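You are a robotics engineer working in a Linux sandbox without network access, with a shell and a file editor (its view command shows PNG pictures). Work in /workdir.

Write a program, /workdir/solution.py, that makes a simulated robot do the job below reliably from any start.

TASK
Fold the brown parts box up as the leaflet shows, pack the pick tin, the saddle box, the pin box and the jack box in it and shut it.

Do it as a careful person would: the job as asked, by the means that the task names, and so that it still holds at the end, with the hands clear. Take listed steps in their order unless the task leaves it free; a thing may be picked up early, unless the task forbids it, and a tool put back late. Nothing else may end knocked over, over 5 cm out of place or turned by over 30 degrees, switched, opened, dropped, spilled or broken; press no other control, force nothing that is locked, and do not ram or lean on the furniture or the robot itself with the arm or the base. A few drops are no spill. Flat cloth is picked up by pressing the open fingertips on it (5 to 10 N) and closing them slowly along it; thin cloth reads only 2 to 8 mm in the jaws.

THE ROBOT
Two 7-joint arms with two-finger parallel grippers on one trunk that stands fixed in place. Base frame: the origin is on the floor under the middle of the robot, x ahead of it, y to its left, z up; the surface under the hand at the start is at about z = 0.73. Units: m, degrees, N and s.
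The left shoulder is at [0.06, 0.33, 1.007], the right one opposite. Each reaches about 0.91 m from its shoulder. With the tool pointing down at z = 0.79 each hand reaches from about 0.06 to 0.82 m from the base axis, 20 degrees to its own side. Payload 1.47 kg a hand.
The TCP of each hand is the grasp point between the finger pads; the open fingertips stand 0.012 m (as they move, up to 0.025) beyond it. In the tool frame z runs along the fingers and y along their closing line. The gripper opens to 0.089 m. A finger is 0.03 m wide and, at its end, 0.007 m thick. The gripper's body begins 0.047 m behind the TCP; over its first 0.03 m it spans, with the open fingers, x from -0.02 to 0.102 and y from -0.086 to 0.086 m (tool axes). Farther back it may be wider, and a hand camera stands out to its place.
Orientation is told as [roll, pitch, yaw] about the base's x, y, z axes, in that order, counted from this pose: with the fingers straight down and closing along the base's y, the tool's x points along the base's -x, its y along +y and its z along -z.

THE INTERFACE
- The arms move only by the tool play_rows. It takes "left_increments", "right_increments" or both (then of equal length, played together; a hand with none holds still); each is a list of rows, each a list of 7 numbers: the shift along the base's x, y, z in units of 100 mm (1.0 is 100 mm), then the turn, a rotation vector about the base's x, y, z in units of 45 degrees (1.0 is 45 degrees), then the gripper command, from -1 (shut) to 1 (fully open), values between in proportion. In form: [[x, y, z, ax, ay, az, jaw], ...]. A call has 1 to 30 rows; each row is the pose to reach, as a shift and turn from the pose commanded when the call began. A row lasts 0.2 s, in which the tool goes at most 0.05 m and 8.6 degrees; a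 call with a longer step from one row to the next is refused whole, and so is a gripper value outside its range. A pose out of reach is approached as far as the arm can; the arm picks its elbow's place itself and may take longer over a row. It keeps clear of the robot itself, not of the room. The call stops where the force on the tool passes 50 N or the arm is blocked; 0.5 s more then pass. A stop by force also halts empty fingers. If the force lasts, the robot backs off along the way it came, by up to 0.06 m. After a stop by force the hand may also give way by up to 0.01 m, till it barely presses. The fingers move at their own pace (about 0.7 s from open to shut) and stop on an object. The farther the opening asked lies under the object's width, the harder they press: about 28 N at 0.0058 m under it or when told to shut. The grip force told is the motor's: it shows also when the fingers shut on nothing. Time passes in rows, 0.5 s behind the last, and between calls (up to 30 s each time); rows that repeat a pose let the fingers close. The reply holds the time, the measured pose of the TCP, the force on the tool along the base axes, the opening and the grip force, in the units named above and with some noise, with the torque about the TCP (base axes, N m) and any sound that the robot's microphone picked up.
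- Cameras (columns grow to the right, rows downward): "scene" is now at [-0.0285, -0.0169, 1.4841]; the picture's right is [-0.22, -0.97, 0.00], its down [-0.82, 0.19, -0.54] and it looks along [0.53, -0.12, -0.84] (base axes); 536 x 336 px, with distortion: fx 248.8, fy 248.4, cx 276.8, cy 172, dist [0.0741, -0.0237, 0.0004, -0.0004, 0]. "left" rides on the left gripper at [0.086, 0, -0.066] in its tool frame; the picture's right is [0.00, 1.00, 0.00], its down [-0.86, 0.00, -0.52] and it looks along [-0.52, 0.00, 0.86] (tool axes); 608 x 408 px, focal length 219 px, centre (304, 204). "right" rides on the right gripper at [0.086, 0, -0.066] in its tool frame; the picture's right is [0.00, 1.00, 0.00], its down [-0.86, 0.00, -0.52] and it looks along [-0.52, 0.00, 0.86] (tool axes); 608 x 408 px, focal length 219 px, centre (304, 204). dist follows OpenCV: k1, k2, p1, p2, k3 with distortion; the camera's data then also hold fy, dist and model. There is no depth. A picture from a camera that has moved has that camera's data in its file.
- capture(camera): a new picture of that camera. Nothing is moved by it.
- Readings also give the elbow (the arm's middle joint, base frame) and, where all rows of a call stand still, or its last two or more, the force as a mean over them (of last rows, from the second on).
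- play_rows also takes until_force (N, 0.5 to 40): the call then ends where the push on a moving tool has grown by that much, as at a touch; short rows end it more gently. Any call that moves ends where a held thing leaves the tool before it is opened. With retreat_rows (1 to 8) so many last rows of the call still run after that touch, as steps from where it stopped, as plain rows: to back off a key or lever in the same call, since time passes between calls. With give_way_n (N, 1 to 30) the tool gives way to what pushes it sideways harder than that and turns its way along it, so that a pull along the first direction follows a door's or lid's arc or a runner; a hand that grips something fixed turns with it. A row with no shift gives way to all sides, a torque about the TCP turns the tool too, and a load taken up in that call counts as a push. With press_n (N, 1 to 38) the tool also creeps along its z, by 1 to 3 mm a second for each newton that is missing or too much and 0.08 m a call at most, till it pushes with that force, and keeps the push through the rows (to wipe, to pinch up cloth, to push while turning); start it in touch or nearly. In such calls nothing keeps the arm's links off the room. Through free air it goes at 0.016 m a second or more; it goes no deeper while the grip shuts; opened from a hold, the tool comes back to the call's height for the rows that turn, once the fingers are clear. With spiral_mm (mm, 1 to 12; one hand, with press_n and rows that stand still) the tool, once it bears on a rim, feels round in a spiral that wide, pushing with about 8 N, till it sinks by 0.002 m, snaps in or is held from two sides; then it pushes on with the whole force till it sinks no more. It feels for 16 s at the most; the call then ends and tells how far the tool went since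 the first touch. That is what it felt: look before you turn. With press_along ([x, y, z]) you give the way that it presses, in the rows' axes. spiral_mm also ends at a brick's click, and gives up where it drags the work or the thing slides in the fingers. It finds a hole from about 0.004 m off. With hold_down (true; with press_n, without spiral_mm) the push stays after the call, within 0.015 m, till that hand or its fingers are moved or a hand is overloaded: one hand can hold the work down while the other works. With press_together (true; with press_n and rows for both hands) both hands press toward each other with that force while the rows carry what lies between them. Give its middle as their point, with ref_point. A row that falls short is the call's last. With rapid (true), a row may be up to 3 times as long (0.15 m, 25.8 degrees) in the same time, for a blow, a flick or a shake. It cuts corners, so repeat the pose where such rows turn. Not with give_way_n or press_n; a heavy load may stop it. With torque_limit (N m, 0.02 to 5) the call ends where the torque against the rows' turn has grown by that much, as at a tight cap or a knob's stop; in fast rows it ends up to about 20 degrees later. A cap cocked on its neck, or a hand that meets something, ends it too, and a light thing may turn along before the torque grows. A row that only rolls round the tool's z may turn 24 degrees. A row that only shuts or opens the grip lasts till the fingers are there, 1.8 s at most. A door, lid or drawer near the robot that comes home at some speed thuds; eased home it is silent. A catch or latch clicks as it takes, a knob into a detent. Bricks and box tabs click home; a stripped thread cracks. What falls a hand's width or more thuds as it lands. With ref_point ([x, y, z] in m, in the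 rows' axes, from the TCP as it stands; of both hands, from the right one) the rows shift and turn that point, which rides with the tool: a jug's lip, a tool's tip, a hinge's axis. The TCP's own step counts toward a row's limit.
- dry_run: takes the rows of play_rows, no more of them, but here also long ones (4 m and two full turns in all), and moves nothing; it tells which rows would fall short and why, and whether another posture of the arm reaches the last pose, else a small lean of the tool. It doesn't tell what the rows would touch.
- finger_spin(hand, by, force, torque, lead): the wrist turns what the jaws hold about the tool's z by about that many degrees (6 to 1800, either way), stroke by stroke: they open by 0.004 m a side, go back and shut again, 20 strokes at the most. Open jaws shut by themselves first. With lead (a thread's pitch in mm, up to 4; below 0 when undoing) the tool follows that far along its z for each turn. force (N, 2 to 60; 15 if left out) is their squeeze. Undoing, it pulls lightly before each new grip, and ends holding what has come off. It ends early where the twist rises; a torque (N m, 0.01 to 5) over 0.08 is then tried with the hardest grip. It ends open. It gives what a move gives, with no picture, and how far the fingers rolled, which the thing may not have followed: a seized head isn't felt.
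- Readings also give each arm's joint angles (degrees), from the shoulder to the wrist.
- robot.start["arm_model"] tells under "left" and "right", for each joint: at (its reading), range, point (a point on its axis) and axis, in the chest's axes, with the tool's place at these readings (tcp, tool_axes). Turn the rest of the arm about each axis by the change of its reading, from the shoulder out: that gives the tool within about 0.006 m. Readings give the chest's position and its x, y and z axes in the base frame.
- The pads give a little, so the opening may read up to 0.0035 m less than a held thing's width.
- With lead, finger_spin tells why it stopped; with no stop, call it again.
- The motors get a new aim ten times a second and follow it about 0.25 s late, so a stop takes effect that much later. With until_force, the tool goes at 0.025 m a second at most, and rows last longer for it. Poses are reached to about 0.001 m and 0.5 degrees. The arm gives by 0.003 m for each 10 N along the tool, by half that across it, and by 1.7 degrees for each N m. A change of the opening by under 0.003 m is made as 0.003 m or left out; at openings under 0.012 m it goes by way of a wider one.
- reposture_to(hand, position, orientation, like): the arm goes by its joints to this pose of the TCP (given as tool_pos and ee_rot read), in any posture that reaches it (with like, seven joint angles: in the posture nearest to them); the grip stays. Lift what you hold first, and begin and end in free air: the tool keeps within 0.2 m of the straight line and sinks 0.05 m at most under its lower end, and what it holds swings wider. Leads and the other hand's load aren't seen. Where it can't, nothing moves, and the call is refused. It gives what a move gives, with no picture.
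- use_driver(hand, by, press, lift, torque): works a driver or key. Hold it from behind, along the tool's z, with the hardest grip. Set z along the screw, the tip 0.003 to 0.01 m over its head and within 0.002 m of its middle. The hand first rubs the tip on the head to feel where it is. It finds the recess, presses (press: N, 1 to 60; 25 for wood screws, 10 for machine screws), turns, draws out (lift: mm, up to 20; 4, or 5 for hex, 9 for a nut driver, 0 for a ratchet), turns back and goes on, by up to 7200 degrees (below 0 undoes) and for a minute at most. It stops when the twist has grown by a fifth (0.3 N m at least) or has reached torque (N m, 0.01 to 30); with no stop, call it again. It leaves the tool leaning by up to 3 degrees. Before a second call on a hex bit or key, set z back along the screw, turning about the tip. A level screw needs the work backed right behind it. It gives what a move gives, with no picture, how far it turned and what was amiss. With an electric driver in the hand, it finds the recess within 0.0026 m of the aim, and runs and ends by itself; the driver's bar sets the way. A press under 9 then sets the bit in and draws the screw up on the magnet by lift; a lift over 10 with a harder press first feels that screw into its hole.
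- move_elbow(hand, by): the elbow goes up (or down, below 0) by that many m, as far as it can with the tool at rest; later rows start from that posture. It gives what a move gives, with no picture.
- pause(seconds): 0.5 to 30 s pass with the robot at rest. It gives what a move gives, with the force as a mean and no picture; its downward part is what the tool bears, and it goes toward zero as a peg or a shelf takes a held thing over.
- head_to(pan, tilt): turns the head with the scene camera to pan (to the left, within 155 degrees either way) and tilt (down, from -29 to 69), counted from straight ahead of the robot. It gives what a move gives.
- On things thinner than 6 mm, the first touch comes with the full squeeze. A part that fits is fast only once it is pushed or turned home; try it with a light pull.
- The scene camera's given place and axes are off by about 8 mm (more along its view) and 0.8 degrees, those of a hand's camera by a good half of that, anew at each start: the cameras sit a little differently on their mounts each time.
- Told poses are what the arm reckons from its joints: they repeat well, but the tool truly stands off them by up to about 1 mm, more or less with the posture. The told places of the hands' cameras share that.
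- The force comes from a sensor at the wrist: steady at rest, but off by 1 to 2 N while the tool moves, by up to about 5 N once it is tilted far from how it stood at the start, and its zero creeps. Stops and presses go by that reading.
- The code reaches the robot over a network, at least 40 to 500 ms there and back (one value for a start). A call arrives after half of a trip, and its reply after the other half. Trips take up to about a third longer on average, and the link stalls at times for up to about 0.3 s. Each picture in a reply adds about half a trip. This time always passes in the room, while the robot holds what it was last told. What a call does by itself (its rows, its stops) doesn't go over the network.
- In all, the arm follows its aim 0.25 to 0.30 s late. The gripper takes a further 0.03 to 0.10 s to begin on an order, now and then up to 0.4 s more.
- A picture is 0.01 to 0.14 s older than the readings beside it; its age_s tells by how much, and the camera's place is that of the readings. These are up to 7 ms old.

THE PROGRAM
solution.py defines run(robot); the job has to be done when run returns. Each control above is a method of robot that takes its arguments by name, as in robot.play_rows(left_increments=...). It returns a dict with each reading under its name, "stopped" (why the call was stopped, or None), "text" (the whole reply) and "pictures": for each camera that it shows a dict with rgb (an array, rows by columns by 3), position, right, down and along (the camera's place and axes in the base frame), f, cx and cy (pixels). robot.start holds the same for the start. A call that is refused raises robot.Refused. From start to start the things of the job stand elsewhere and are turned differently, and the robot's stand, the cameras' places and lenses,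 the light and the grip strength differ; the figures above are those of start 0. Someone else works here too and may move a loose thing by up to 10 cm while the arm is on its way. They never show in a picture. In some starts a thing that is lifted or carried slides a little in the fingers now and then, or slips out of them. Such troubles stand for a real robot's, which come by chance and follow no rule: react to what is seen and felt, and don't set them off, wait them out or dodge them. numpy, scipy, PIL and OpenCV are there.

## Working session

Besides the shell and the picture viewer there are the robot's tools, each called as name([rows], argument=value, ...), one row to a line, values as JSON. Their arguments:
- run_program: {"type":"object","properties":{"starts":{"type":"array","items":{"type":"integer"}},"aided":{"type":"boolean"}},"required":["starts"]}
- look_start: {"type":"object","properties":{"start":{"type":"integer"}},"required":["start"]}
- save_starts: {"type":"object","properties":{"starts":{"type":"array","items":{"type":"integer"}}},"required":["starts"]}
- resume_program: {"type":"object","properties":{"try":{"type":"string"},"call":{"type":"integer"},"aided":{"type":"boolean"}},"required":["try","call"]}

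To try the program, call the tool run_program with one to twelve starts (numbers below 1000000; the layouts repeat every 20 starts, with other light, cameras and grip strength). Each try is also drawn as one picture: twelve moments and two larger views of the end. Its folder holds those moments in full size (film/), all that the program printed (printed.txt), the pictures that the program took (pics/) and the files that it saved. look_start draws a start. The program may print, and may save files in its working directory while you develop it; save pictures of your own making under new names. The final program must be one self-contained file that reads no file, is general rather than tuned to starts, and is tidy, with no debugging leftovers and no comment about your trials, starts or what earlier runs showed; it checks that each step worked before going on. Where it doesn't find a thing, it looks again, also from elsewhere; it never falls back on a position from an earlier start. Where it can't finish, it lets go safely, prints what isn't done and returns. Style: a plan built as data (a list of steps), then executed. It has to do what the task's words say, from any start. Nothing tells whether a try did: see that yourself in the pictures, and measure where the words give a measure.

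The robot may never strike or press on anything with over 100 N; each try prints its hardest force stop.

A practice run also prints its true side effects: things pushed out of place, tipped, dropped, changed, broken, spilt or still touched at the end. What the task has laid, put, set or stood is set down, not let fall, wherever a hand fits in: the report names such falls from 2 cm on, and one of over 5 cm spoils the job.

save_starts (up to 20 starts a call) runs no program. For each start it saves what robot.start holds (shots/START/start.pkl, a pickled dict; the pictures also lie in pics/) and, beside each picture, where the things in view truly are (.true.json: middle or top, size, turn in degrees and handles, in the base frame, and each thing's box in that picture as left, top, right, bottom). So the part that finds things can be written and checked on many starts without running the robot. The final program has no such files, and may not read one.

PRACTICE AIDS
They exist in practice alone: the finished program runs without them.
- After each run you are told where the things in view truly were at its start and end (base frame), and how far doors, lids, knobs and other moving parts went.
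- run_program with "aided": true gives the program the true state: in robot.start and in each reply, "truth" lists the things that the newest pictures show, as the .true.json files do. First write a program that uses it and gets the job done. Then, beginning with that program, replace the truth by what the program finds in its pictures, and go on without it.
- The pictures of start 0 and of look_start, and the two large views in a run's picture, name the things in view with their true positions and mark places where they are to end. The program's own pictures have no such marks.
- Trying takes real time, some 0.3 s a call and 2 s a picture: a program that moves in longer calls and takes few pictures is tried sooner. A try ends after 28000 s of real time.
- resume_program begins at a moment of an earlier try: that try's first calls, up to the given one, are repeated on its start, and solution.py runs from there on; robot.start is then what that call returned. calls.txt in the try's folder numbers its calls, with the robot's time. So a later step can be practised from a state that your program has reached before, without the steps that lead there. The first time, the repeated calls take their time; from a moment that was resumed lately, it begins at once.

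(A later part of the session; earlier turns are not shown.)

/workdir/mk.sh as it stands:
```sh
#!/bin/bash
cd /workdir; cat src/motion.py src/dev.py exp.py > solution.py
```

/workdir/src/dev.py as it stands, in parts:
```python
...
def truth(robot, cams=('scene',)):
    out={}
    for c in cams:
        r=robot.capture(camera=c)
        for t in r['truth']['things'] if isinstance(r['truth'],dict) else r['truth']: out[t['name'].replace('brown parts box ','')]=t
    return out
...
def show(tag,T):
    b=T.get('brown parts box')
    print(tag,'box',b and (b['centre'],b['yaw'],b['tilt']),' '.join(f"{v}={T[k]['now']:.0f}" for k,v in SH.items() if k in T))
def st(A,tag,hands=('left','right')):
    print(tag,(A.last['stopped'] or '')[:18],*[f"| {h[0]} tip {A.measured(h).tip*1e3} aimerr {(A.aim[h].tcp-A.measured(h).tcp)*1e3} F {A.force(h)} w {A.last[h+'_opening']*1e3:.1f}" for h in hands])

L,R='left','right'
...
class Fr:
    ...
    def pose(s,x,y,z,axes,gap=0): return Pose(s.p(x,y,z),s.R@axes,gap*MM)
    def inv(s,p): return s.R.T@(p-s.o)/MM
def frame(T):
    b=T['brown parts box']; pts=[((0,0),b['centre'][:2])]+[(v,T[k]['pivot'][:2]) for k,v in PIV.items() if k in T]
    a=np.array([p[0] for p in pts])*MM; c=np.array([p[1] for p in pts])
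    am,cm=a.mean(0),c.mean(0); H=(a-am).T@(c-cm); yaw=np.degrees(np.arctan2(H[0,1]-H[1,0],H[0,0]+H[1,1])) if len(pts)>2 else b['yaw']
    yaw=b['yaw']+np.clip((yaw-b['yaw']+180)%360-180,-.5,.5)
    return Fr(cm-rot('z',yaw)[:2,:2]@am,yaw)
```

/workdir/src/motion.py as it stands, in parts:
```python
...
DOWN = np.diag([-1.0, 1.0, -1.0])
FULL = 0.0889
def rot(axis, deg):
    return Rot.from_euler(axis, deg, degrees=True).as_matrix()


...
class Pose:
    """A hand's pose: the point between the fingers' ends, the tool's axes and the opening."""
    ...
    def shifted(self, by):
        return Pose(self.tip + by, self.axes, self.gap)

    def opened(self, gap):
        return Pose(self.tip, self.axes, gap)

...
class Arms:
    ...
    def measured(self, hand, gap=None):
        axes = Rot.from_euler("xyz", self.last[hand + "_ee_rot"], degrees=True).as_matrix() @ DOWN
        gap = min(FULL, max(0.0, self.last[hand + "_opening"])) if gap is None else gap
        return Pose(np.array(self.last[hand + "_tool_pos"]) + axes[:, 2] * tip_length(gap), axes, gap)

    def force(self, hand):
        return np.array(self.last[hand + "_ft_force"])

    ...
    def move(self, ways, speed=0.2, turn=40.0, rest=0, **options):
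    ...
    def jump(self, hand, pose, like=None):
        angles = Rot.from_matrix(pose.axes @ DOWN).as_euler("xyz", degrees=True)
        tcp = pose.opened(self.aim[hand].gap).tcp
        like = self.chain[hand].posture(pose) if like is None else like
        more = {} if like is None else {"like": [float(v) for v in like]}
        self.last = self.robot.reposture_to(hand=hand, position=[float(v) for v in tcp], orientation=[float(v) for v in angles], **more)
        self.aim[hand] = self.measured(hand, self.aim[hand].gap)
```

run_program(starts=[0], aided=true)

```text
start 0: the program ran to its end; ended at 35 s after 26 calls; force stops 0; side effects: parts box is still touched; picture: runs/007_start0/film.png
truly, at the start (base frame, m): brown parts box middle [0.424, 0.0, 0.731], turned -104.0 degrees; pick tin middle [0.458, -0.197, 0.738], turned 12.0 degrees; brown parts box inside top [0.425, -0.001, 0.733], turned -104.0 degrees; saddle box middle [0.362, -0.173, 0.738], turned 10.0 degrees; pin box middle [0.55, -0.21, 0.738], turned -13.0 degrees; jack box middle [0.416, -0.293, 0.739], turned -17.0 degrees; brown parts box left side middle [0.45, 0.108, 0.731], turned to 0.0 degrees (shut 90.0, open 0.0); brown parts box left back ear middle [0.541, 0.085, 0.731], turned to 0.0 degrees (shut 90.0, open 0.0); brown parts box back wall middle [0.515, -0.022, 0.731], turned to -0.0 degrees (shut 90.0, open 0.0); brown parts box left front ear middle [0.358, 0.13, 0.731], turned to -0.0 degrees (shut 90.0, open 0.0); brown parts box front wall middle [0.332, 0.022, 0.731], turned to -0.0 degrees (shut 90.0, open 0.0); brown parts box wall top middle [0.305, 0.029, 0.731], turned to -0.0 degrees (shut 90.0, open 0.0); thumb nut middle [0.508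, -0.572, 0.896], turned -90.0 degrees; brown parts box left lid wing middle [0.627, 0.053, 0.731], turned to 0.0 degrees (shut 90.0, open 0.0); brown parts box lid middle [0.601, -0.044, 0.731], turned to -0.0 degrees (shut 90.0, open 0.0); brown parts box right side middle [0.397, -0.108, 0.731], turned to 0.0 degrees (shut 90.0, open 0.0)
truly, at the end (base frame, m): brown parts box middle [0.446, 0.014, 0.731], turned -104.0 degrees; pick tin middle [0.458, -0.197, 0.738], turned 12.0 degrees; brown parts box inside top [0.447, 0.013, 0.733], turned -104.0 degrees; saddle box middle [0.362, -0.173, 0.738], turned 10.0 degrees; pin box middle [0.55, -0.21, 0.738], turned -13.0 degrees; jack box middle [0.416, -0.293, 0.739], turned -17.0 degrees; brown parts box right side middle [0.418, -0.094, 0.732], turned to 0.1 degrees (shut 90.0, open 0.0); brown parts box left side middle [0.473, 0.121, 0.731], turned to -0.0 degrees (shut 90.0, open 0.0); brown parts box right back ear middle [0.509, -0.117, 0.732], turned to 0.1 degrees (shut 90.0, open 0.0); brown parts box right front ear middle [0.326, -0.07, 0.732], turned to 0.0 degrees (shut 90.0, open 0.0); brown parts box left back ear middle [0.564, 0.098, 0.732], turned to 0.2 degrees (shut 90.0, open 0.0); brown parts box back wall middle [0.537, -0.01, 0.731], turned to 0.0 degrees (shut 90.0, open 0.0); brown parts box left front ear middle [0.381, 0.145, 0.732], turned to 0.0 degrees (shut 90.0, open 0.0); brown parts box front wall middle [0.355, 0.037, 0.732], turned to 0.1 degrees (shut 90.0, open 0.0); brown parts box wall top middle [0.328, 0.044, 0.732], turned to -0.0 degrees (shut 90.0, open 0.0); brown parts box inner wall middle [0.301, 0.051, 0.732], turned to -0.0 degrees (shut 90.0, open 0.0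)
truly, parts that move: brown parts box left side turns from 90 (shut) to 0 (open) degrees: 0 at the start, 0 to 0.2 on the way, -0 at the end; brown parts box left back ear turns from 90 (shut) to 0 (open) degrees: 0 at the start, 0 to 0.2 on the way, 0.2 at the end; brown parts box back wall turns from 90 (shut) to 0 (open) degrees: -0 at the start, -0 to 0.1 on the way, 0 at the end; brown parts box left front ear turns from 90 (shut) to 0 (open) degrees: -0 at the start, -0 to -0 on the way, 0 at the end; brown parts box front wall turns from 90 (shut) to 0 (open) degrees: -0 at the start, -0 to 0.1 on the way, 0.1 at the end; brown parts box wall top turns from 90 (shut) to 0 (open) degrees: -0 at the start, -0 to -0 on the way, -0 at the end; brown parts box left lid wing turns from 90 (shut) to 0 (open) degrees: 0 at the start, 0 to 0 on the way, 0 at the end; brown parts box lid turns from 90 (shut) to 0 (open) degrees: -0 at the start, -0 to -0 on the way, -0 at the end
press  | r tip [424.7   0.2 733.4] aimerr [-0.7 -0.2 -5.4] F [-3.1 -2.2 10. ] w 89.2
slid  | r tip [443.9   1.8 732.6] aimerr [ 0.1 -1.8 -4.6] F [-3.7  0.4  9.9] w 90.0
slid box ([0.442, 0.002, 0.731], -104.0, 0) LS=0 RS=0 LFE=0 RFE=-0 LBE=0 RBE=0 FW=0 WT=-0 IW=-0 BW=0
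press  | r tip [444.2   2.1 732.5] aimerr [-0.2 -2.1 -8.5] F [-5.8 -1.  16.1] w 90.0
slid  | r tip [447.9  16.9 732.4] aimerr [-3.9  2.9 -8.4] F [-0.2 -6.6 16.2] w 90.0
slid box ([0.445, 0.013, 0.731], -105.0, 0) LS=0 RS=0 LFE=0 RFE=0 LBE=0 RBE=0 FW=0 WT=-0 IW=-0 BW=0
turn  | r tip [445.7  21.  731.3] aimerr [-1.7 -1.1 -7.3] F [-2.9 -2.5 14.6] w 90.7
[-0.26, 0.11, -0.33]
slid box ([0.445, 0.014, 0.731], -104.0, 0) LS=0 RS=0 LFE=0 RFE=0 LBE=0 RBE=0 FW=0 WT=-0 IW=-0 BW=0
up stopped in row 1 ( | r tip [443.7  19.6 753.7] aimerr [0. 0. 0.] F [ 0.2 -0.1  0. ] w 88.8
press  | r tip [433.3 -33.8 734. ] aimerr [-0.4 -0.6 -7.9] F [-5.7 -4.4 18.3] w 0.0
down  | l tip [482.1 158.4 730.8] aimerr [ 0.1  1.  -0.1] F [-0.1  0.1  0.1] w 0.0
edge stopped in row 11  | l tip [479.8 151.8 730.7] aimerr [0. 0. 0.] F [0.  0.4 0.2] w 0.0
[-142.    -0.6    0.7]
a0  | l tip [480.7 150.3 731.5] aimerr [-0.7  0.1 -0.8] F [-0.8  1.1  2.7] w 0.0
a5  | l tip [480.1 150.2 734.2] aimerr [-0.2  0.   0.7] F [ 0.   0.1 -0.1] w 0.0
a10  | l tip [479.9 150.4 738.2] aimerr [-0.1 -0.7  0.8] F [0.  0.1 0. ] w 0.0
 box ([0.446, 0.014, 0.731], -104.0, 0) LS=-0 RS=0 LFE=0 RFE=0 LBE=0 RBE=0 FW=0 WT=-0 IW=-0 BW=0
a20  | l tip [479.7 148.  746.5] aimerr [-0.5 -0.4  0.5] F [ 0.   0.  -0.1] w 0.0
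a30  | l tip [478.3 144.2 754.2] aimerr [0.1 0.1 0.3] F [ 0.   0.2 -0.1] w 0.0
 box ([0.446, 0.014, 0.731], -104.0, 0) LS=-0 RS=0 LFE=0 RFE=0 LBE=0 RBE=0 FW=0 WT=-0 IW=-0 BW=0
a45  | l tip [477.3 137.2 764.1] aimerr [-0.8 -0.3  0.2] F [0.1 0.1 0. ] w 0.0
a60  | l tip [474.4 127.4 770.9] aimerr [-0.3  0.   1. ] F [0. 0. 0.] w 0.0
 box ([0.446, 0.014, 0.731], -104.0, 0) LS=-0 RS=0 LFE=0 RFE=0 LBE=0 RBE=0 FW=0 WT=-0 IW=-0 BW=0
time 20.948344230651855
```

```bash
cd /workdir; cat > exp.py <<'E'
def run(robot):
    A=Arms(robot); t0=time.time()
    base=rot('z',180)@DOWN
    P=np.array([.40,-.38,.73]); P=np.array([.28,-.33,.73])
    A.move({R:A.aim[R].opened(0)})
    A.jump(R,Pose(P+[0,0,.08],base,0))
    def probe(ax,gap,tag,z0):
        A.move({R:Pose(P+[0,0,z0+.006],ax,gap)},speed=.1)
        s=A.move({R:Pose(P+[0,0,z0-.012],ax,gap)},speed=.01,until_force=2)
        z1=A.measured(R).tip[2]
        A.move({R:A.aim[R].shifted([0,0,-.0015])},speed=.01,rest=3)
        m=A.measured(R); f=A.force(R)
        A.move({R:A.aim[R].shifted([0.006,0,0])},speed=.01)
        f2=A.force(R)
        print(tag,f'{(z1-.73)*1e3:.2f} {(m.tip[2]-.73)*1e3:.2f}',f,f2,A.last['right_opening'])
        A.move({R:A.aim[R].shifted([0,0,.008])},speed=.1)
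    for a in (0,5,10,15,20,30,40,50): probe(rot('x',a)@base,0,f'x{a}',.007*np.sin(np.radians(a)))
    A.move({R:Pose(P+[0,0,.03],base,0)})
    for a in (5,10,20,40): probe(rot('x',a)@rot('z',-90)@base,0,f'y{a}',.016*np.sin(np.radians(a)))
    A.move({R:Pose(P+[0,0,.04],base,FULL)})
    for a in (0,5,10,20,30): probe(rot('x',a)@base,FULL,f'open x{a}',.051*np.sin(np.radians(a)))
    print('time',time.time()-t0)
E
./mk.sh
```

```text
(no output)
```

run_program(starts=[0], aided=true)

```text
start 0: the program ran to its end; ended at 115 s after 89 calls; force stops 2, the hardest at 50 N; side effects: none; picture: runs/008_start0/film.png
truly, at the start (base frame, m): brown parts box middle [0.424, 0.0, 0.731], turned -104.0 degrees; pick tin middle [0.458, -0.197, 0.738], turned 12.0 degrees; brown parts box inside top [0.425, -0.001, 0.733], turned -104.0 degrees; saddle box middle [0.362, -0.173, 0.738], turned 10.0 degrees; pin box middle [0.55, -0.21, 0.738], turned -13.0 degrees; jack box middle [0.416, -0.293, 0.739], turned -17.0 degrees; brown parts box left side middle [0.45, 0.108, 0.731], turned to 0.0 degrees (shut 90.0, open 0.0); brown parts box left back ear middle [0.541, 0.085, 0.731], turned to 0.0 degrees (shut 90.0, open 0.0); brown parts box back wall middle [0.515, -0.022, 0.731], turned to -0.0 degrees (shut 90.0, open 0.0); brown parts box left front ear middle [0.358, 0.13, 0.731], turned to -0.0 degrees (shut 90.0, open 0.0); brown parts box front wall middle [0.332, 0.022, 0.731], turned to -0.0 degrees (shut 90.0, open 0.0); brown parts box wall top middle [0.305, 0.029, 0.731], turned to -0.0 degrees (shut 90.0, open 0.0); thumb nut middle [0.508, -0.572, 0.896], turned -90.0 degrees; brown parts box left lid wing middle [0.627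, 0.053, 0.731], turned to 0.0 degrees (shut 90.0, open 0.0); brown parts box lid middle [0.601, -0.044, 0.731], turned to -0.0 degrees (shut 90.0, open 0.0); brown parts box right side middle [0.397, -0.108, 0.731], turned to 0.0 degrees (shut 90.0, open 0.0)
truly, at the end (base frame, m): brown parts box middle [0.424, 0.0, 0.731], turned -104.0 degrees; pick tin middle [0.458, -0.197, 0.738], turned 12.0 degrees; brown parts box inside top [0.425, -0.001, 0.733], turned -104.0 degrees; saddle box middle [0.362, -0.173, 0.738], turned 10.0 degrees; pin box middle [0.55, -0.21, 0.738], turned -13.0 degrees; jack box middle [0.416, -0.293, 0.739], turned -17.0 degrees; brown parts box right front ear middle [0.305, -0.085, 0.731], turned to -0.0 degrees (shut 90.0, open 0.0); brown parts box right side middle [0.397, -0.108, 0.731], turned to 0.0 degrees (shut 90.0, open 0.0); brown parts box left side middle [0.45, 0.108, 0.731], turned to 0.0 degrees (shut 90.0, open 0.0); brown parts box left back ear middle [0.541, 0.085, 0.731], turned to 0.0 degrees (shut 90.0, open 0.0); brown parts box back wall middle [0.515, -0.022, 0.731], turned to -0.0 degrees (shut 90.0, open 0.0); brown parts box right back ear middle [0.488, -0.13, 0.731], turned to 0.0 degrees (shut 90.0, open 0.0); brown parts box left front ear middle [0.358, 0.13, 0.731], turned to -0.0 degrees (shut 90.0, open 0.0); brown parts box front wall middle [0.332, 0.022, 0.731], turned to -0.0 degrees (shut 90.0, open 0.0); brown parts box wall top middle [0.305, 0.029, 0.731], turned to -0.0 degrees (shut 90.0, open 0.0); brown parts box left lid wing middle [0.627, 0.053, 0.731], turned to 0.0 degrees (shut 90.0, open 0.0)
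truly, parts that move: brown parts box left side turns from 90 (shut) to 0 (open) degrees: 0 at the start, 0 to 0 on the way, 0 at the end; brown parts box left back ear turns from 90 (shut) to 0 (open) degrees: 0 at the start, 0 to 0 on the way, 0 at the end; brown parts box back wall turns from 90 (shut) to 0 (open) degrees: -0 at the start, -0 to -0 on the way, -0 at the end; brown parts box left front ear turns from 90 (shut) to 0 (open) degrees: -0 at the start, -0 to -0 on the way, -0 at the end; brown parts box front wall turns from 90 (shut) to 0 (open) degrees: -0 at the start, -0 to -0 on the way, -0 at the end; brown parts box wall top turns from 90 (shut) to 0 (open) degrees: -0 at the start, -0 to -0 on the way, -0 at the end; brown parts box left lid wing turns from 90 (shut) to 0 (open) degrees: 0 at the start, 0 to 0 on the way, 0 at the end; brown parts box lid turns from 90 (shut) to 0 (open) degrees: -0 at the start, -0 to -0 on the way, -0 at the end
x0 0.58 0.58 [-1.2 -0.2  3.8] [0.1 0.3 0.6] 0.0
x5 0.87 0.77 [-1.1 -0.3  3.4] [-1.7  0.1  5.9] 0.0
x10 1.04 0.94 [-0.9  0.   4. ] [-5.4 -0.3 10.2] 0.0
x15 1.64 1.54 [-1.2  0.1  4.5] [-6.4  0.  11.9] 0.0
x20 2.02 2.02 [-1.1  0.1  4.4] [-7.1 -1.2 11.7] 0.0
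x30 2.40 2.30 [-1.  -0.1  4.8] [-2.5  0.2  5.5] 0.0
x40 3.23 3.18 [-1.  -0.3  8.4] [-5.4 -0.9  8.9] 0.0
x50 5.07 5.07 [-1.6 -2.3  4.5] [-5.6 -1.7  9.4] 0.0
y5 1.76 1.76 [ 1.1 -0.5  2.8] [0.  0.  1.2] 0.0
y10 3.14 3.13 [-0.9  0.3  4.3] [-6.1  0.2 11.1] 0.0
y20 5.64 5.54 [-1.2  0.7  4.6] [-7.8  0.1 14.9] 0.0
y40 9.90 9.88 [-2.3  0.5 12.8] [-7.9 -0.3 14.1] 0.0
open x0 0.46 0.36 [-0.5 -0.1  4.1] [-3.7  0.   7.7] 0.0892
open x5 4.61 3.84 [-2.2 -2.   6.4] [-2.6 -1.3  4.5] 0.0896
open x10 8.88 8.68 [ 0.6 -0.4  2.8] [-0.8 -0.1  2.4] 0.0892
open x20 17.50 17.02 [-0.8 -1.4  3.7] [-0.4  0.   1.8] 0.0892
open x30 25.46 24.58 [-0.4 -0.9  2.3] [-1.  -0.1  1.7] 0.0892
time 47.05123424530029
```

```bash
cd /workdir
cat > exp.py <<'E'
def run(robot):
    A=Arms(robot); t0=time.time()
    F=frame(truth(robot))
    ax=rot('y',25)@rot('z',270)@DOWN
    A.move({L:Pose([.42,.28,.85],DOWN,0),R:A.aim[R].opened(0)})
    A.jump(R,F.pose(60,0,60,ax))
    A.move({R:F.pose(60,0,15,ax)})
    A.move({R:F.pose(60,0,-4,ax)},speed=.02,rest=2); st(A,'press',[R])
    ax=rot('z',180)@DOWN
    A.jump(L,F.pose(-160,0,60,ax))
    A.move({L:[F.pose(-160,0,20,ax),F.pose(-158,0,0.7,ax)]},speed=.1); st(A,'down',[L])
    A.move({L:F.pose(-140,0,0.7,ax)},speed=.005,until_force=3); st(A,'edge',[L]); e=F.inv(A.aim[L].tip); print(e)
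    for a in (0,3,6,10,20,30,45,60,75,90):
        r=49.5-2.5
        A.move({L:F.pose(e[0]+49.5-r*np.cos(np.radians(a)),0,.7+r*np.sin(np.radians(min(a,45))),ax)},speed=.02,rest=3); st(A,f'a{a}',[L])
        if a in(10,30,60,90): show('',truth(robot))
    A.move({L:A.aim[L].shifted(F.R@[-.05,0,0])},speed=.05)
    show('rel',truth(robot))
    print('time',time.time()-t0)
E
./mk.sh
```

```text
(no output)
```

run_program(starts=[0], aided=true)

```text
start 0: the program ran to its end; ended at 35 s after 24 calls; force stops 0; side effects: parts box is still touched; picture: runs/009_start0/film.png
truly, at the start (base frame, m): brown parts box middle [0.424, 0.0, 0.731], turned -104.0 degrees; pick tin middle [0.458, -0.197, 0.738], turned 12.0 degrees; brown parts box inside top [0.425, -0.001, 0.733], turned -104.0 degrees; saddle box middle [0.362, -0.173, 0.738], turned 10.0 degrees; pin box middle [0.55, -0.21, 0.738], turned -13.0 degrees; jack box middle [0.416, -0.293, 0.739], turned -17.0 degrees; brown parts box left side middle [0.45, 0.108, 0.731], turned to 0.0 degrees (shut 90.0, open 0.0); brown parts box left back ear middle [0.541, 0.085, 0.731], turned to 0.0 degrees (shut 90.0, open 0.0); brown parts box back wall middle [0.515, -0.022, 0.731], turned to -0.0 degrees (shut 90.0, open 0.0); brown parts box left front ear middle [0.358, 0.13, 0.731], turned to -0.0 degrees (shut 90.0, open 0.0); brown parts box front wall middle [0.332, 0.022, 0.731], turned to -0.0 degrees (shut 90.0, open 0.0); brown parts box wall top middle [0.305, 0.029, 0.731], turned to -0.0 degrees (shut 90.0, open 0.0); thumb nut middle [0.508, -0.572, 0.896], turned -90.0 degrees; brown parts box left lid wing middle [0.627, 0.053, 0.731], turned to 0.0 degrees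 (shut 90.0, open 0.0); brown parts box lid middle [0.601, -0.044, 0.731], turned to -0.0 degrees (shut 90.0, open 0.0); brown parts box right side middle [0.397, -0.108, 0.731], turned to 0.0 degrees (shut 90.0, open 0.0)
truly, at the end (base frame, m): brown parts box middle [0.423, -0.009, 0.731], turned -103.0 degrees; pick tin middle [0.458, -0.197, 0.738], turned 12.0 degrees; brown parts box inside top [0.424, -0.01, 0.733], turned -103.0 degrees; saddle box middle [0.362, -0.173, 0.738], turned 10.0 degrees; pin box middle [0.55, -0.21, 0.738], turned -13.0 degrees; jack box middle [0.416, -0.293, 0.739], turned -17.0 degrees; brown parts box right side middle [0.397, -0.117, 0.732], turned to 0.8 degrees (shut 90.0, open 0.0); brown parts box left side middle [0.448, 0.099, 0.733], turned to 3.3 degrees (shut 90.0, open 0.0); brown parts box right back ear middle [0.488, -0.139, 0.732], turned to 0.1 degrees (shut 90.0, open 0.0); brown parts box right front ear middle [0.305, -0.095, 0.732], turned to 0.0 degrees (shut 90.0, open 0.0); brown parts box front wall middle [0.331, 0.012, 0.732], turned to 0.3 degrees (shut 90.0, open 0.0); brown parts box back wall middle [0.514, -0.031, 0.731], turned to 0.0 degrees (shut 90.0, open 0.0); brown parts box left back ear middle [0.539, 0.077, 0.733], turned to -0.1 degrees (shut 90.0, open 0.0); brown parts box left front ear middle [0.356, 0.121, 0.733], turned to 0.4 degrees (shut 90.0, open 0.0); brown parts box wall top middle [0.304, 0.019, 0.732], turned to -0.0 degrees (shut 90.0, open 0.0); brown parts box inner wall middle [0.277, 0.025, 0.732], turned to -0.0 degrees (shut 90.0, open 0.0)
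truly, parts that move: brown parts box left side turns from 90 (shut) to 0 (open) degrees: 0 at the start, 0 to 13.9 on the way, 3.3 at the end; brown parts box left back ear turns from 90 (shut) to 0 (open) degrees: 0 at the start, -0.1 to 0 on the way, -0.1 at the end; brown parts box back wall turns from 90 (shut) to 0 (open) degrees: -0 at the start, -0 to 1.6 on the way, 0 at the end; brown parts box left front ear turns from 90 (shut) to 0 (open) degrees: -0 at the start, -0 to 0.4 on the way, 0.4 at the end; brown parts box front wall turns from 90 (shut) to 0 (open) degrees: -0 at the start, -0 to 0.5 on the way, 0.3 at the end; brown parts box wall top turns from 90 (shut) to 0 (open) degrees: -0 at the start, -0 to -0 on the way, -0 at the end; brown parts box left lid wing turns from 90 (shut) to 0 (open) degrees: 0 at the start, 0 to 0 on the way, 0 at the end; brown parts box lid turns from 90 (shut) to 0 (open) degrees: -0 at the start, -0 to -0 on the way, 0 at the end
press  | r tip [410.5 -58.1 733.8] aimerr [-1.1 -0.2 -7.7] F [-4.5 -4.5 17.9] w 0.0
down  | l tip [461.1 152.6 730.9] aimerr [ 0.1  0.8 -0.2] F [-0.2  0.2  0.2] w 0.0
edge stopped in row 10  | l tip [459.3 146.8 730.4] aimerr [0. 0. 0.] F [-0.2  0.9  0.4] w 0.0
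[-151.3   -0.2    0.4]
a0  | l tip [459.1 146.2 730.7] aimerr [-0.4 -1.9  0. ] F [0.7 2.9 0.1] w 0.0
a3  | l tip [459.4 145.6 732.2] aimerr [-0.7 -1.3  1. ] F [ 0.7  3.4 -0.2] w 0.0
a6  | l tip [459.3 145.6 734.9] aimerr [-0.7 -1.5  0.7] F [ 1.1  3.5 -0.9] w 0.0
a10  | l tip [459.  145.6 738. ] aimerr [-0.5 -2.   0.9] F [ 1.1  3.3 -0.9] w 0.0
 box ([0.424, -0.001, 0.734], -104.0, 1) LS=3 RS=1 LFE=0 RFE=0 LBE=0 RBE=0 FW=0 WT=-0 IW=-0 BW=0
a20  | l tip [459.2 144.4 746. ] aimerr [-1.2 -2.7  0.8] F [ 1.8  4.7 -0.8] w 0.0
a30  | l tip [458.2 143.2 752.9] aimerr [-1.  -4.8  1.3] F [ 2.   8.1 -0.7] w 0.0
 box ([0.424, -0.002, 0.738], -104.0, 4) LS=7 RS=4 LFE=0 RFE=0 LBE=0 RBE=0 FW=0 WT=-0 IW=-0 BW=1
a45  | l tip [457.5 137.2 762.5] aimerr [-2.1 -6.   1.5] F [ 2.6 10.6 -0.4] w 0.0
a60  | l tip [453.5 121.  763.7] aimerr [-0.4  0.5  0.3] F [0.1 0.1 0.1] w 0.0
 box ([0.423, -0.009, 0.731], -103.0, 0) LS=3 RS=1 LFE=0 RFE=0 LBE=-0 RBE=0 FW=0 WT=-0 IW=-0 BW=0
a75  | l tip [451.  110.2 763.8] aimerr [-0.6  0.3  0.2] F [0.1 0.1 0.1] w 0.0
a90  | l tip [448.2  98.5 764. ] aimerr [-0.7  0.2 -0. ] F [-0.1  0.2  0.1] w 0.0
 box ([0.423, -0.009, 0.731], -103.0, 0) LS=3 RS=1 LFE=0 RFE=0 LBE=-0 RBE=0 FW=0 WT=-0 IW=-0 BW=0
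rel box ([0.423, -0.009, 0.731], -103.0, 0) LS=3 RS=1 LFE=0 RFE=0 LBE=-0 RBE=0 FW=0 WT=-0 IW=-0 BW=0
time 23.892680406570435
```

```bash
cd /workdir; cat > exp.py <<'E'
def run(robot):
    A=Arms(robot); t0=time.time()
    F=frame(truth(robot))
    ax=rot('y',20)@rot('z',0)@DOWN@rot('z',180)
    A.move({L:Pose([.42,.28,.85],DOWN,0),R:A.aim[R].opened(0)})
    A.jump(R,F.pose(-20,0,60,ax))
    A.move({R:F.pose(-20,0,15,ax)})
    A.move({R:F.pose(-20,0,1,ax)},speed=.02,rest=2); st(A,'press',[R])
    ax=rot('z',0)@DOWN
    A.jump(L,F.pose(-160,0,60,ax))
    A.move({L:[F.pose(-160,0,20,ax),F.pose(-158,0,0.7,ax)]},speed=.1); st(A,'down',[L])
    A.move({L:F.pose(-140,0,0.7,ax)},speed=.005,until_force=3); st(A,'edge',[L]); e=F.inv(A.aim[L].tip); print(e)
    for a in (0,5,10,20,30,45,60):
        r=49.5-2.0
        A.move({L:F.pose(e[0]+49.5-r*np.cos(np.radians(a)),0,.7+r*np.sin(np.radians(min(a,45))),ax)},speed=.02,rest=3); st(A,f'a{a}')
        if a in(10,30,60): show('',truth(robot))
    for a in (90,105,120):
        z=35
        x=-86.5-15-1.5/np.sin(np.radians(a))-(z-1.8)/np.tan(np.radians(a))
        A.move({L:F.pose(x,0,z,ax)},speed=.05,rest=3); st(A,f'a{a}'); show('held',truth(robot))
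        A.move({L:F.pose(-140,0,z,ax)},speed=.05)
        show('rel',truth(robot))
    robot.pause(seconds=20); show('later',truth(robot))
    print('time',time.time()-t0)
E
./mk.sh
```

```text
(no output)
```

run_program(starts=[0], aided=true)

```text
start 0: the program ran to its end; ended at 63 s after 32 calls; force stops 0; side effects: parts box is still touched; picture: runs/010_start0/film.png
truly, at the start (base frame, m): brown parts box middle [0.424, 0.0, 0.731], turned -104.0 degrees; pick tin middle [0.458, -0.197, 0.738], turned 12.0 degrees; brown parts box inside top [0.425, -0.001, 0.733], turned -104.0 degrees; saddle box middle [0.362, -0.173, 0.738], turned 10.0 degrees; pin box middle [0.55, -0.21, 0.738], turned -13.0 degrees; jack box middle [0.416, -0.293, 0.739], turned -17.0 degrees; brown parts box left side middle [0.45, 0.108, 0.731], turned to 0.0 degrees (shut 90.0, open 0.0); brown parts box left back ear middle [0.541, 0.085, 0.731], turned to 0.0 degrees (shut 90.0, open 0.0); brown parts box back wall middle [0.515, -0.022, 0.731], turned to -0.0 degrees (shut 90.0, open 0.0); brown parts box left front ear middle [0.358, 0.13, 0.731], turned to -0.0 degrees (shut 90.0, open 0.0); brown parts box front wall middle [0.332, 0.022, 0.731], turned to -0.0 degrees (shut 90.0, open 0.0); brown parts box wall top middle [0.305, 0.029, 0.731], turned to -0.0 degrees (shut 90.0, open 0.0); thumb nut middle [0.508, -0.572, 0.896], turned -90.0 degrees; brown parts box left lid wing middle [0.627, 0.053, 0.731], turned to 0.0 degrees (shut 90.0, open 0.0); brown parts box lid middle [0.601, -0.044, 0.731], turned to -0.0 degrees (shut 90.0, open 0.0); brown parts box right side middle [0.397, -0.108, 0.731], turned to 0.0 degrees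 (shut 90.0, open 0.0)
truly, at the end (base frame, m): brown parts box middle [0.424, -0.002, 0.731], turned -104.0 degrees; pick tin middle [0.458, -0.197, 0.738], turned 12.0 degrees; brown parts box inside top [0.426, -0.002, 0.733], turned -104.0 degrees; saddle box middle [0.362, -0.173, 0.738], turned 10.0 degrees; pin box middle [0.55, -0.21, 0.738], turned -13.0 degrees; jack box middle [0.416, -0.293, 0.739], turned -17.0 degrees; brown parts box left side middle [0.45, 0.106, 0.732], turned to 1.3 degrees (shut 90.0, open 0.0); brown parts box back wall middle [0.515, -0.024, 0.731], turned to 0.0 degrees (shut 90.0, open 0.0); brown parts box front wall middle [0.333, 0.02, 0.732], turned to 0.0 degrees (shut 90.0, open 0.0); brown parts box left back ear middle [0.541, 0.084, 0.732], turned to 0.0 degrees (shut 90.0, open 0.0); brown parts box left front ear middle [0.358, 0.129, 0.732], turned to -0.0 degrees (shut 90.0, open 0.0); brown parts box wall top middle [0.306, 0.027, 0.732], turned to -0.0 degrees (shut 90.0, open 0.0); brown parts box right side middle [0.398, -0.11, 0.732], turned to 0.0 degrees (shut 90.0, open 0.0); brown parts box inner wall middle [0.279, 0.033, 0.732], turned to -0.0 degrees (shut 90.0, open 0.0); brown parts box right back ear middle [0.489, -0.131, 0.732], turned to 0.0 degrees (shut 90.0, open 0.0); brown parts box right front ear middle [0.306, -0.087, 0.732], turned to -0.0 degrees (shut 90.0, open 0.0)
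truly, parts that move: brown parts box left side turns from 90 (shut) to 0 (open) degrees: 0 at the start, 0 to 1.4 on the way, 1.3 at the end; brown parts box left back ear turns from 90 (shut) to 0 (open) degrees: 0 at the start, 0 to 0 on the way, 0 at the end; brown parts box back wall turns from 90 (shut) to 0 (open) degrees: -0 at the start, -0 to -0 on the way, 0 at the end; brown parts box left front ear turns from 90 (shut) to 0 (open) degrees: -0 at the start, -0 to -0 on the way, -0 at the end; brown parts box front wall turns from 90 (shut) to 0 (open) degrees: -0 at the start, -0 to -0 on the way, 0 at the end; brown parts box wall top turns from 90 (shut) to 0 (open) degrees: -0 at the start, -0 to -0 on the way, -0 at the end; brown parts box left lid wing turns from 90 (shut) to 0 (open) degrees: 0 at the start, 0 to 0 on the way, 0 at the end; brown parts box lid turns from 90 (shut) to 0 (open) degrees: -0 at the start, -0 to -0 on the way, -0 at the end
9.5 738.5] aimerr [-1.2 -0.3 -7.5] F [ 0. -1.  2.] w 0.0
a5  | l tip [458.7 144.6 734.5] aimerr [ 0.2 -0.1  0.4] F [-0.1  0.  -0.2] w 0.0 | r tip [429.7  19.7 738.5] aimerr [-1.3 -0.5 -7.5] F [ 0.2 -0.4  1.7] w 0.0
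a10  | l tip [458.7 144.6 738.9] aimerr [ 0.  -0.7  0.1] F [0.  0.1 0.1] w 0.0 | r tip [429.7  19.7 738.5] aimerr [-1.3 -0.5 -7.5] F [ 0.2 -0.3  1.8] w 0.0
 box ([0.424, -0.001, 0.731], -104.0, 0) LS=1 RS=0 LFE=0 RFE=-0 LBE=0 RBE=0 FW=0 WT=-0 IW=-0 BW=0
a20  | l tip [459.  142.1 747.1] aimerr [-0.8 -0.2 -0.1] F [-0.2  0.   0.1] w 0.0 | r tip [429.7  19.7 738.5] aimerr [-1.3 -0.5 -7.5] F [ 0.3 -0.3  1.8] w 0.0
a30  | l tip [457.7 139.  754.3] aimerr [-0.3 -0.5  0.2] F [0.  0.1 0. ] w 0.0 | r tip [429.7  19.7 738.5] aimerr [-1.3 -0.5 -7.5] F [ 0.3 -0.4  1.8] w 0.0
 box ([0.424, -0.001, 0.731], -104.0, 0) LS=1 RS=0 LFE=0 RFE=-0 LBE=0 RBE=0 FW=0 WT=-0 IW=-0 BW=0
a45  | l tip [455.8 131.4 763.7] aimerr [-0.2 -0.3  0.6] F [0.  0.1 0.1] w 0.0 | r tip [429.7  19.7 738.5] aimerr [-1.3 -0.5 -7.5] F [ 0.2 -0.3  1.8] w 0.0
a60  | l tip [453.7 121.9 763.9] aimerr [-0.4 -0.3  0.4] F [0.2 0.3 0.1] w 0.0 | r tip [429.7  19.7 738.5] aimerr [-1.3 -0.5 -7.5] F [ 0.1 -0.2  1.8] w 0.0
 box ([0.424, -0.001, 0.731], -104.0, 0) LS=1 RS=0 LFE=0 RFE=-0 LBE=0 RBE=0 FW=0 WT=-0 IW=-0 BW=0
a90  | l tip [448.5 100.1 765. ] aimerr [-0.6 -0.3  0. ] F [0.  0.2 0.1] w 0.0 | r tip [429.7  19.7 738.5] aimerr [-1.3 -0.5 -7.5] F [ 0.1 -0.3  1.7] w 0.0
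held box ([0.424, -0.001, 0.731], -104.0, 0) LS=1 RS=0 LFE=0 RFE=-0 LBE=0 RBE=0 FW=0 WT=-0 IW=-0 BW=0
rel box ([0.424, -0.001, 0.731], -104.0, 0) LS=1 RS=0 LFE=0 RFE=-0 LBE=0 RBE=0 FW=0 WT=-0 IW=-0 BW=0
a105  | l tip [446.2  91.4 764.8] aimerr [-0.4 -0.2  0.2] F [0.2 0.1 0.1] w 0.0 | r tip [429.7  19.7 738.5] aimerr [-1.3 -0.5 -7.5] F [ 0.  -0.2  1.7] w 0.0
held box ([0.424, -0.001, 0.731], -104.0, 0) LS=1 RS=0 LFE=0 RFE=-0 LBE=0 RBE=0 FW=0 WT=-0 IW=-0 BW=0
rel box ([0.424, -0.001, 0.731], -104.0, 0) LS=1 RS=0 LFE=-0 RFE=-0 LBE=0 RBE=0 FW=0 WT=-0 IW=-0 BW=0
a120  | l tip [443.7  81.5 765. ] aimerr [-0.3 -0.1  0. ] F [0.1 1.6 0.2] w 0.0 | r tip [429.8  19.5 738.6] aimerr [-1.4 -0.2 -7.5] F [ 0.  -2.   0.9] w 0.0
held box ([0.424, -0.002, 0.731], -104.0, 0) LS=1 RS=0 LFE=-0 RFE=-0 LBE=0 RBE=0 FW=0 WT=-0 IW=-0 BW=0
rel box ([0.424, -0.002, 0.731], -104.0, 0) LS=1 RS=0 LFE=-0 RFE=0 LBE=0 RBE=0 FW=0 WT=-0 IW=-0 BW=0
later box ([0.424, -0.002, 0.731], -104.0, 0) LS=1 RS=0 LFE=-0 RFE=-0 LBE=0 RBE=0 FW=0 WT=-0 IW=-0 BW=0
time 37.32371211051941
```

```bash
cd /workdir; python3 - <<'E'
s=open('exp.py').read()
s=s.replace("A.move({R:F.pose(-20,0,1,ax)},speed=.02,rest=2); st(A,'press',[R])","A.move({R:F.pose(-20,0,9,ax)}); A.move({R:A.aim[R]},rest=5,press_n=15,hold_down=True); st(A,'press',[R])")
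s=s.replace("st(A,f'a{a}')","print(a,F.inv(A.measured(L).tip),F.R.T@A.force(L),F.R.T@A.force(R))")
open('exp.py','w').write(s)
E
./mk.sh
```

```text
(no output)
```

run_program(starts=[0], aided=true)

```text
start 0: the program ran to its end; ended at 63 s after 33 calls; force stops 0; side effects: parts box is still touched; picture: runs/011_start0/film.png
truly, at the start (base frame, m): brown parts box middle [0.424, 0.0, 0.731], turned -104.0 degrees; pick tin middle [0.458, -0.197, 0.738], turned 12.0 degrees; brown parts box inside top [0.425, -0.001, 0.733], turned -104.0 degrees; saddle box middle [0.362, -0.173, 0.738], turned 10.0 degrees; pin box middle [0.55, -0.21, 0.738], turned -13.0 degrees; jack box middle [0.416, -0.293, 0.739], turned -17.0 degrees; brown parts box left side middle [0.45, 0.108, 0.731], turned to 0.0 degrees (shut 90.0, open 0.0); brown parts box left back ear middle [0.541, 0.085, 0.731], turned to 0.0 degrees (shut 90.0, open 0.0); brown parts box back wall middle [0.515, -0.022, 0.731], turned to -0.0 degrees (shut 90.0, open 0.0); brown parts box left front ear middle [0.358, 0.13, 0.731], turned to -0.0 degrees (shut 90.0, open 0.0); brown parts box front wall middle [0.332, 0.022, 0.731], turned to -0.0 degrees (shut 90.0, open 0.0); brown parts box wall top middle [0.305, 0.029, 0.731], turned to -0.0 degrees (shut 90.0, open 0.0); thumb nut middle [0.508, -0.572, 0.896], turned -90.0 degrees; brown parts box left lid wing middle [0.627, 0.053, 0.731], turned to 0.0 degrees (shut 90.0, open 0.0); brown parts box lid middle [0.601, -0.044, 0.731], turned to -0.0 degrees (shut 90.0, open 0.0); brown parts box right side middle [0.397, -0.108, 0.731], turned to 0.0 degrees (shut 90.0, open 0.0)
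truly, at the end (base frame, m): brown parts box middle [0.426, 0.003, 0.731], turned -104.0 degrees; pick tin middle [0.458, -0.197, 0.738], turned 12.0 degrees; brown parts box inside top [0.428, 0.002, 0.733], turned -104.0 degrees; saddle box middle [0.362, -0.173, 0.738], turned 10.0 degrees; pin box middle [0.55, -0.21, 0.738], turned -13.0 degrees; jack box middle [0.416, -0.293, 0.739], turned -17.0 degrees; brown parts box left side middle [0.453, 0.11, 0.732], turned to 1.2 degrees (shut 90.0, open 0.0); brown parts box back wall middle [0.517, -0.02, 0.731], turned to 0.0 degrees (shut 90.0, open 0.0); brown parts box front wall middle [0.335, 0.025, 0.731], turned to -0.0 degrees (shut 90.0, open 0.0); brown parts box left front ear middle [0.361, 0.133, 0.732], turned to -0.0 degrees (shut 90.0, open 0.0); brown parts box left back ear middle [0.543, 0.088, 0.732], turned to 0.0 degrees (shut 90.0, open 0.0); brown parts box wall top middle [0.308, 0.032, 0.732], turned to -0.0 degrees (shut 90.0, open 0.0); brown parts box right side middle [0.399, -0.105, 0.732], turned to 0.1 degrees (shut 90.0, open 0.0); brown parts box inner wall middle [0.281, 0.038, 0.732], turned to -0.0 degrees (shut 90.0, open 0.0); brown parts box right back ear middle [0.49, -0.128, 0.732], turned to 0.1 degrees (shut 90.0, open 0.0); brown parts box right front ear middle [0.307, -0.082, 0.732], turned to -0.0 degrees (shut 90.0, open 0.0)
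truly, parts that move: brown parts box left side turns from 90 (shut) to 0 (open) degrees: 0 at the start, 0 to 1.3 on the way, 1.2 at the end; brown parts box left back ear turns from 90 (shut) to 0 (open) degrees: 0 at the start, 0 to 0.1 on the way, 0 at the end; brown parts box back wall turns from 90 (shut) to 0 (open) degrees: -0 at the start, -0 to -0 on the way, 0 at the end; brown parts box left front ear turns from 90 (shut) to 0 (open) degrees: -0 at the start, -0 to -0 on the way, -0 at the end; brown parts box front wall turns from 90 (shut) to 0 (open) degrees: -0 at the start, -0 to -0 on the way, -0 at the end; brown parts box wall top turns from 90 (shut) to 0 (open) degrees: -0 at the start, -0 to -0 on the way, -0 at the end; brown parts box left lid wing turns from 90 (shut) to 0 (open) degrees: 0 at the start, 0 to 0 on the way, 0 at the end; brown parts box lid turns from 90 (shut) to 0 (open) degrees: -0 at the start, -0 to -0 on the way, -0 at the end
press  | r tip [431.1  22.4 738.2] aimerr [0. 0. 0.] F [-3.1 -4.3 15.8] w 0.0
down  | l tip [462.  153.1 731.6] aimerr [-0.9  0.2 -0.9] F [-0.1  0.   0.2] w 0.0
edge stopped in row 8 ( | l tip [460.2 148.8 731. ] aimerr [0. 0. 0.] F [ 0.2  0.9 -0.2] w 0.0
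[-153.4    0.2    1. ]
0 [-153.4    0.3    1.1] [-3.7  0.1  0.1] [ 4.3 -1.4 13.8]
5 [-151.    -0.2    4.8] [-0.1 -0.4  0.1] [ 3.5 -1.  13.1]
10 [-150.9   -0.2    8.7] [ 0.  -0.2  0. ] [ 4.  -1.2 13.6]
 box ([0.426, 0.002, 0.731], -104.0, 0) LS=1 RS=0 LFE=-0 RFE=-0 LBE=0 RBE=0 FW=-0 WT=-0 IW=-0 BW=0
20 [-148.3    0.4   17.4] [ 0.   0.  -0.3] [ 4.  -1.1 13.5]
30 [-144.7    0.1   24.2] [-0.  -0.2  0. ] [ 3.9 -1.1 13.4]
 box ([0.426, 0.002, 0.731], -104.0, 0) LS=1 RS=0 LFE=-0 RFE=-0 LBE=0 RBE=0 FW=-0 WT=-0 IW=-0 BW=0
45 [-137.2    0.2   34. ] [-0.  -0.3  0. ] [ 3.8 -1.1 13.4]
60 [-127.8   -0.1   34.2] [-0.4 -0.2 -0.1] [ 3.8 -1.1 13.4]
 box ([0.426, 0.002, 0.731], -104.0, 0) LS=1 RS=0 LFE=-0 RFE=-0 LBE=0 RBE=0 FW=-0 WT=-0 IW=-0 BW=0
90 [-102.6   -0.1   35. ] [-0.1 -0.   0.1] [ 3.3 -1.7 14.8]
held box ([0.426, 0.002, 0.731], -104.0, 0) LS=1 RS=0 LFE=-0 RFE=-0 LBE=0 RBE=0 FW=-0 WT=-0 IW=-0 BW=0
rel box ([0.426, 0.002, 0.731], -104.0, 0) LS=1 RS=0 LFE=-0 RFE=-0 LBE=0 RBE=0 FW=-0 WT=-0 IW=-0 BW=0
105 [-93.7  -0.1  34.7] [-0.1 -0.2 -0.1] [ 3.2 -1.7 14.6]
held box ([0.426, 0.002, 0.731], -104.0, 0) LS=1 RS=0 LFE=-0 RFE=-0 LBE=0 RBE=0 FW=-0 WT=-0 IW=-0 BW=0
rel box ([0.426, 0.002, 0.731], -104.0, 0) LS=1 RS=0 LFE=-0 RFE=-0 LBE=0 RBE=0 FW=-0 WT=-0 IW=-0 BW=0
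120 [-85.9   0.1  34.8] [-4.4  0.3  0.1] [ 5.4 -2.2 14.2]
held box ([0.426, 0.002, 0.731], -104.0, 0) LS=1 RS=0 LFE=-0 RFE=-0 LBE=0 RBE=0 FW=-0 WT=-0 IW=-0 BW=0
rel box ([0.426, 0.002, 0.731], -104.0, 0) LS=1 RS=0 LFE=-0 RFE=-0 LBE=0 RBE=0 FW=-0 WT=-0 IW=-0 BW=0
later box ([0.426, 0.003, 0.731], -104.0, 0) LS=1 RS=0 LFE=-0 RFE=-0 LBE=0 RBE=0 FW=-0 WT=-0 IW=-0 BW=0
time 36.87830114364624
```

```bash
cd /workdir; cat > exp.py <<'E'
def run(robot):
    A=Arms(robot); t0=time.time()
    F=frame(truth(robot))
    ax=rot('y',25)@rot('z',0)@DOWN@rot('z',180)
    A.move({L:Pose([.42,.28,.85],DOWN,0),R:A.aim[R].opened(0)})
    A.jump(R,F.pose(0,0,60,ax))
    A.move({R:F.pose(0,0,11,ax)}); A.move({R:A.aim[R]},rest=5,press_n=25,hold_down=True,press_along=[0,0,-1]); st(A,'press',[R])
    ax=rot('z',0)@DOWN
    A.jump(L,F.pose(-160,0,60,ax))
    A.move({L:[F.pose(-160,0,20,ax),F.pose(-158,0,0.3,ax)]},speed=.1); st(A,'down',[L])
    A.move({L:F.pose(-140,0,0.3,ax)},speed=.005,until_force=3); st(A,'edge',[L]); e=F.inv(A.aim[L].tip); print(e)
    for a in (0,3,6,10,15,20,30,45,60):
        r=49.5; pre=6*max(0.2,1-a/40)
        A.move({L:F.pose(e[0]+pre+49.5-r*np.cos(np.radians(a)),0,.3+r*np.sin(np.radians(min(a,45))),ax)},speed=.02,rest=3); print(a,F.inv(A.measured(L).tip),F.R.T@A.force(L),F.R.T@A.force(R))
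        if a in(10,30,60): show('',truth(robot))
    for a in (90,105,120):
        z=35
        x=-86.5-15-1.5/np.sin(np.radians(a))-(z-1.8)/np.tan(np.radians(a))
        A.move({L:F.pose(x,0,z,ax)},speed=.05,rest=3); print(a,F.inv(A.measured(L).tip),F.R.T@A.force(L),F.R.T@A.force(R)); show('held',truth(robot))
        A.move({L:F.pose(-140,0,z,ax)},speed=.05)
        show('rel',truth(robot))
    robot.pause(seconds=20); show('later',truth(robot))
    print('time',time.time()-t0)
E
./mk.sh
```

```text
(no output)
```

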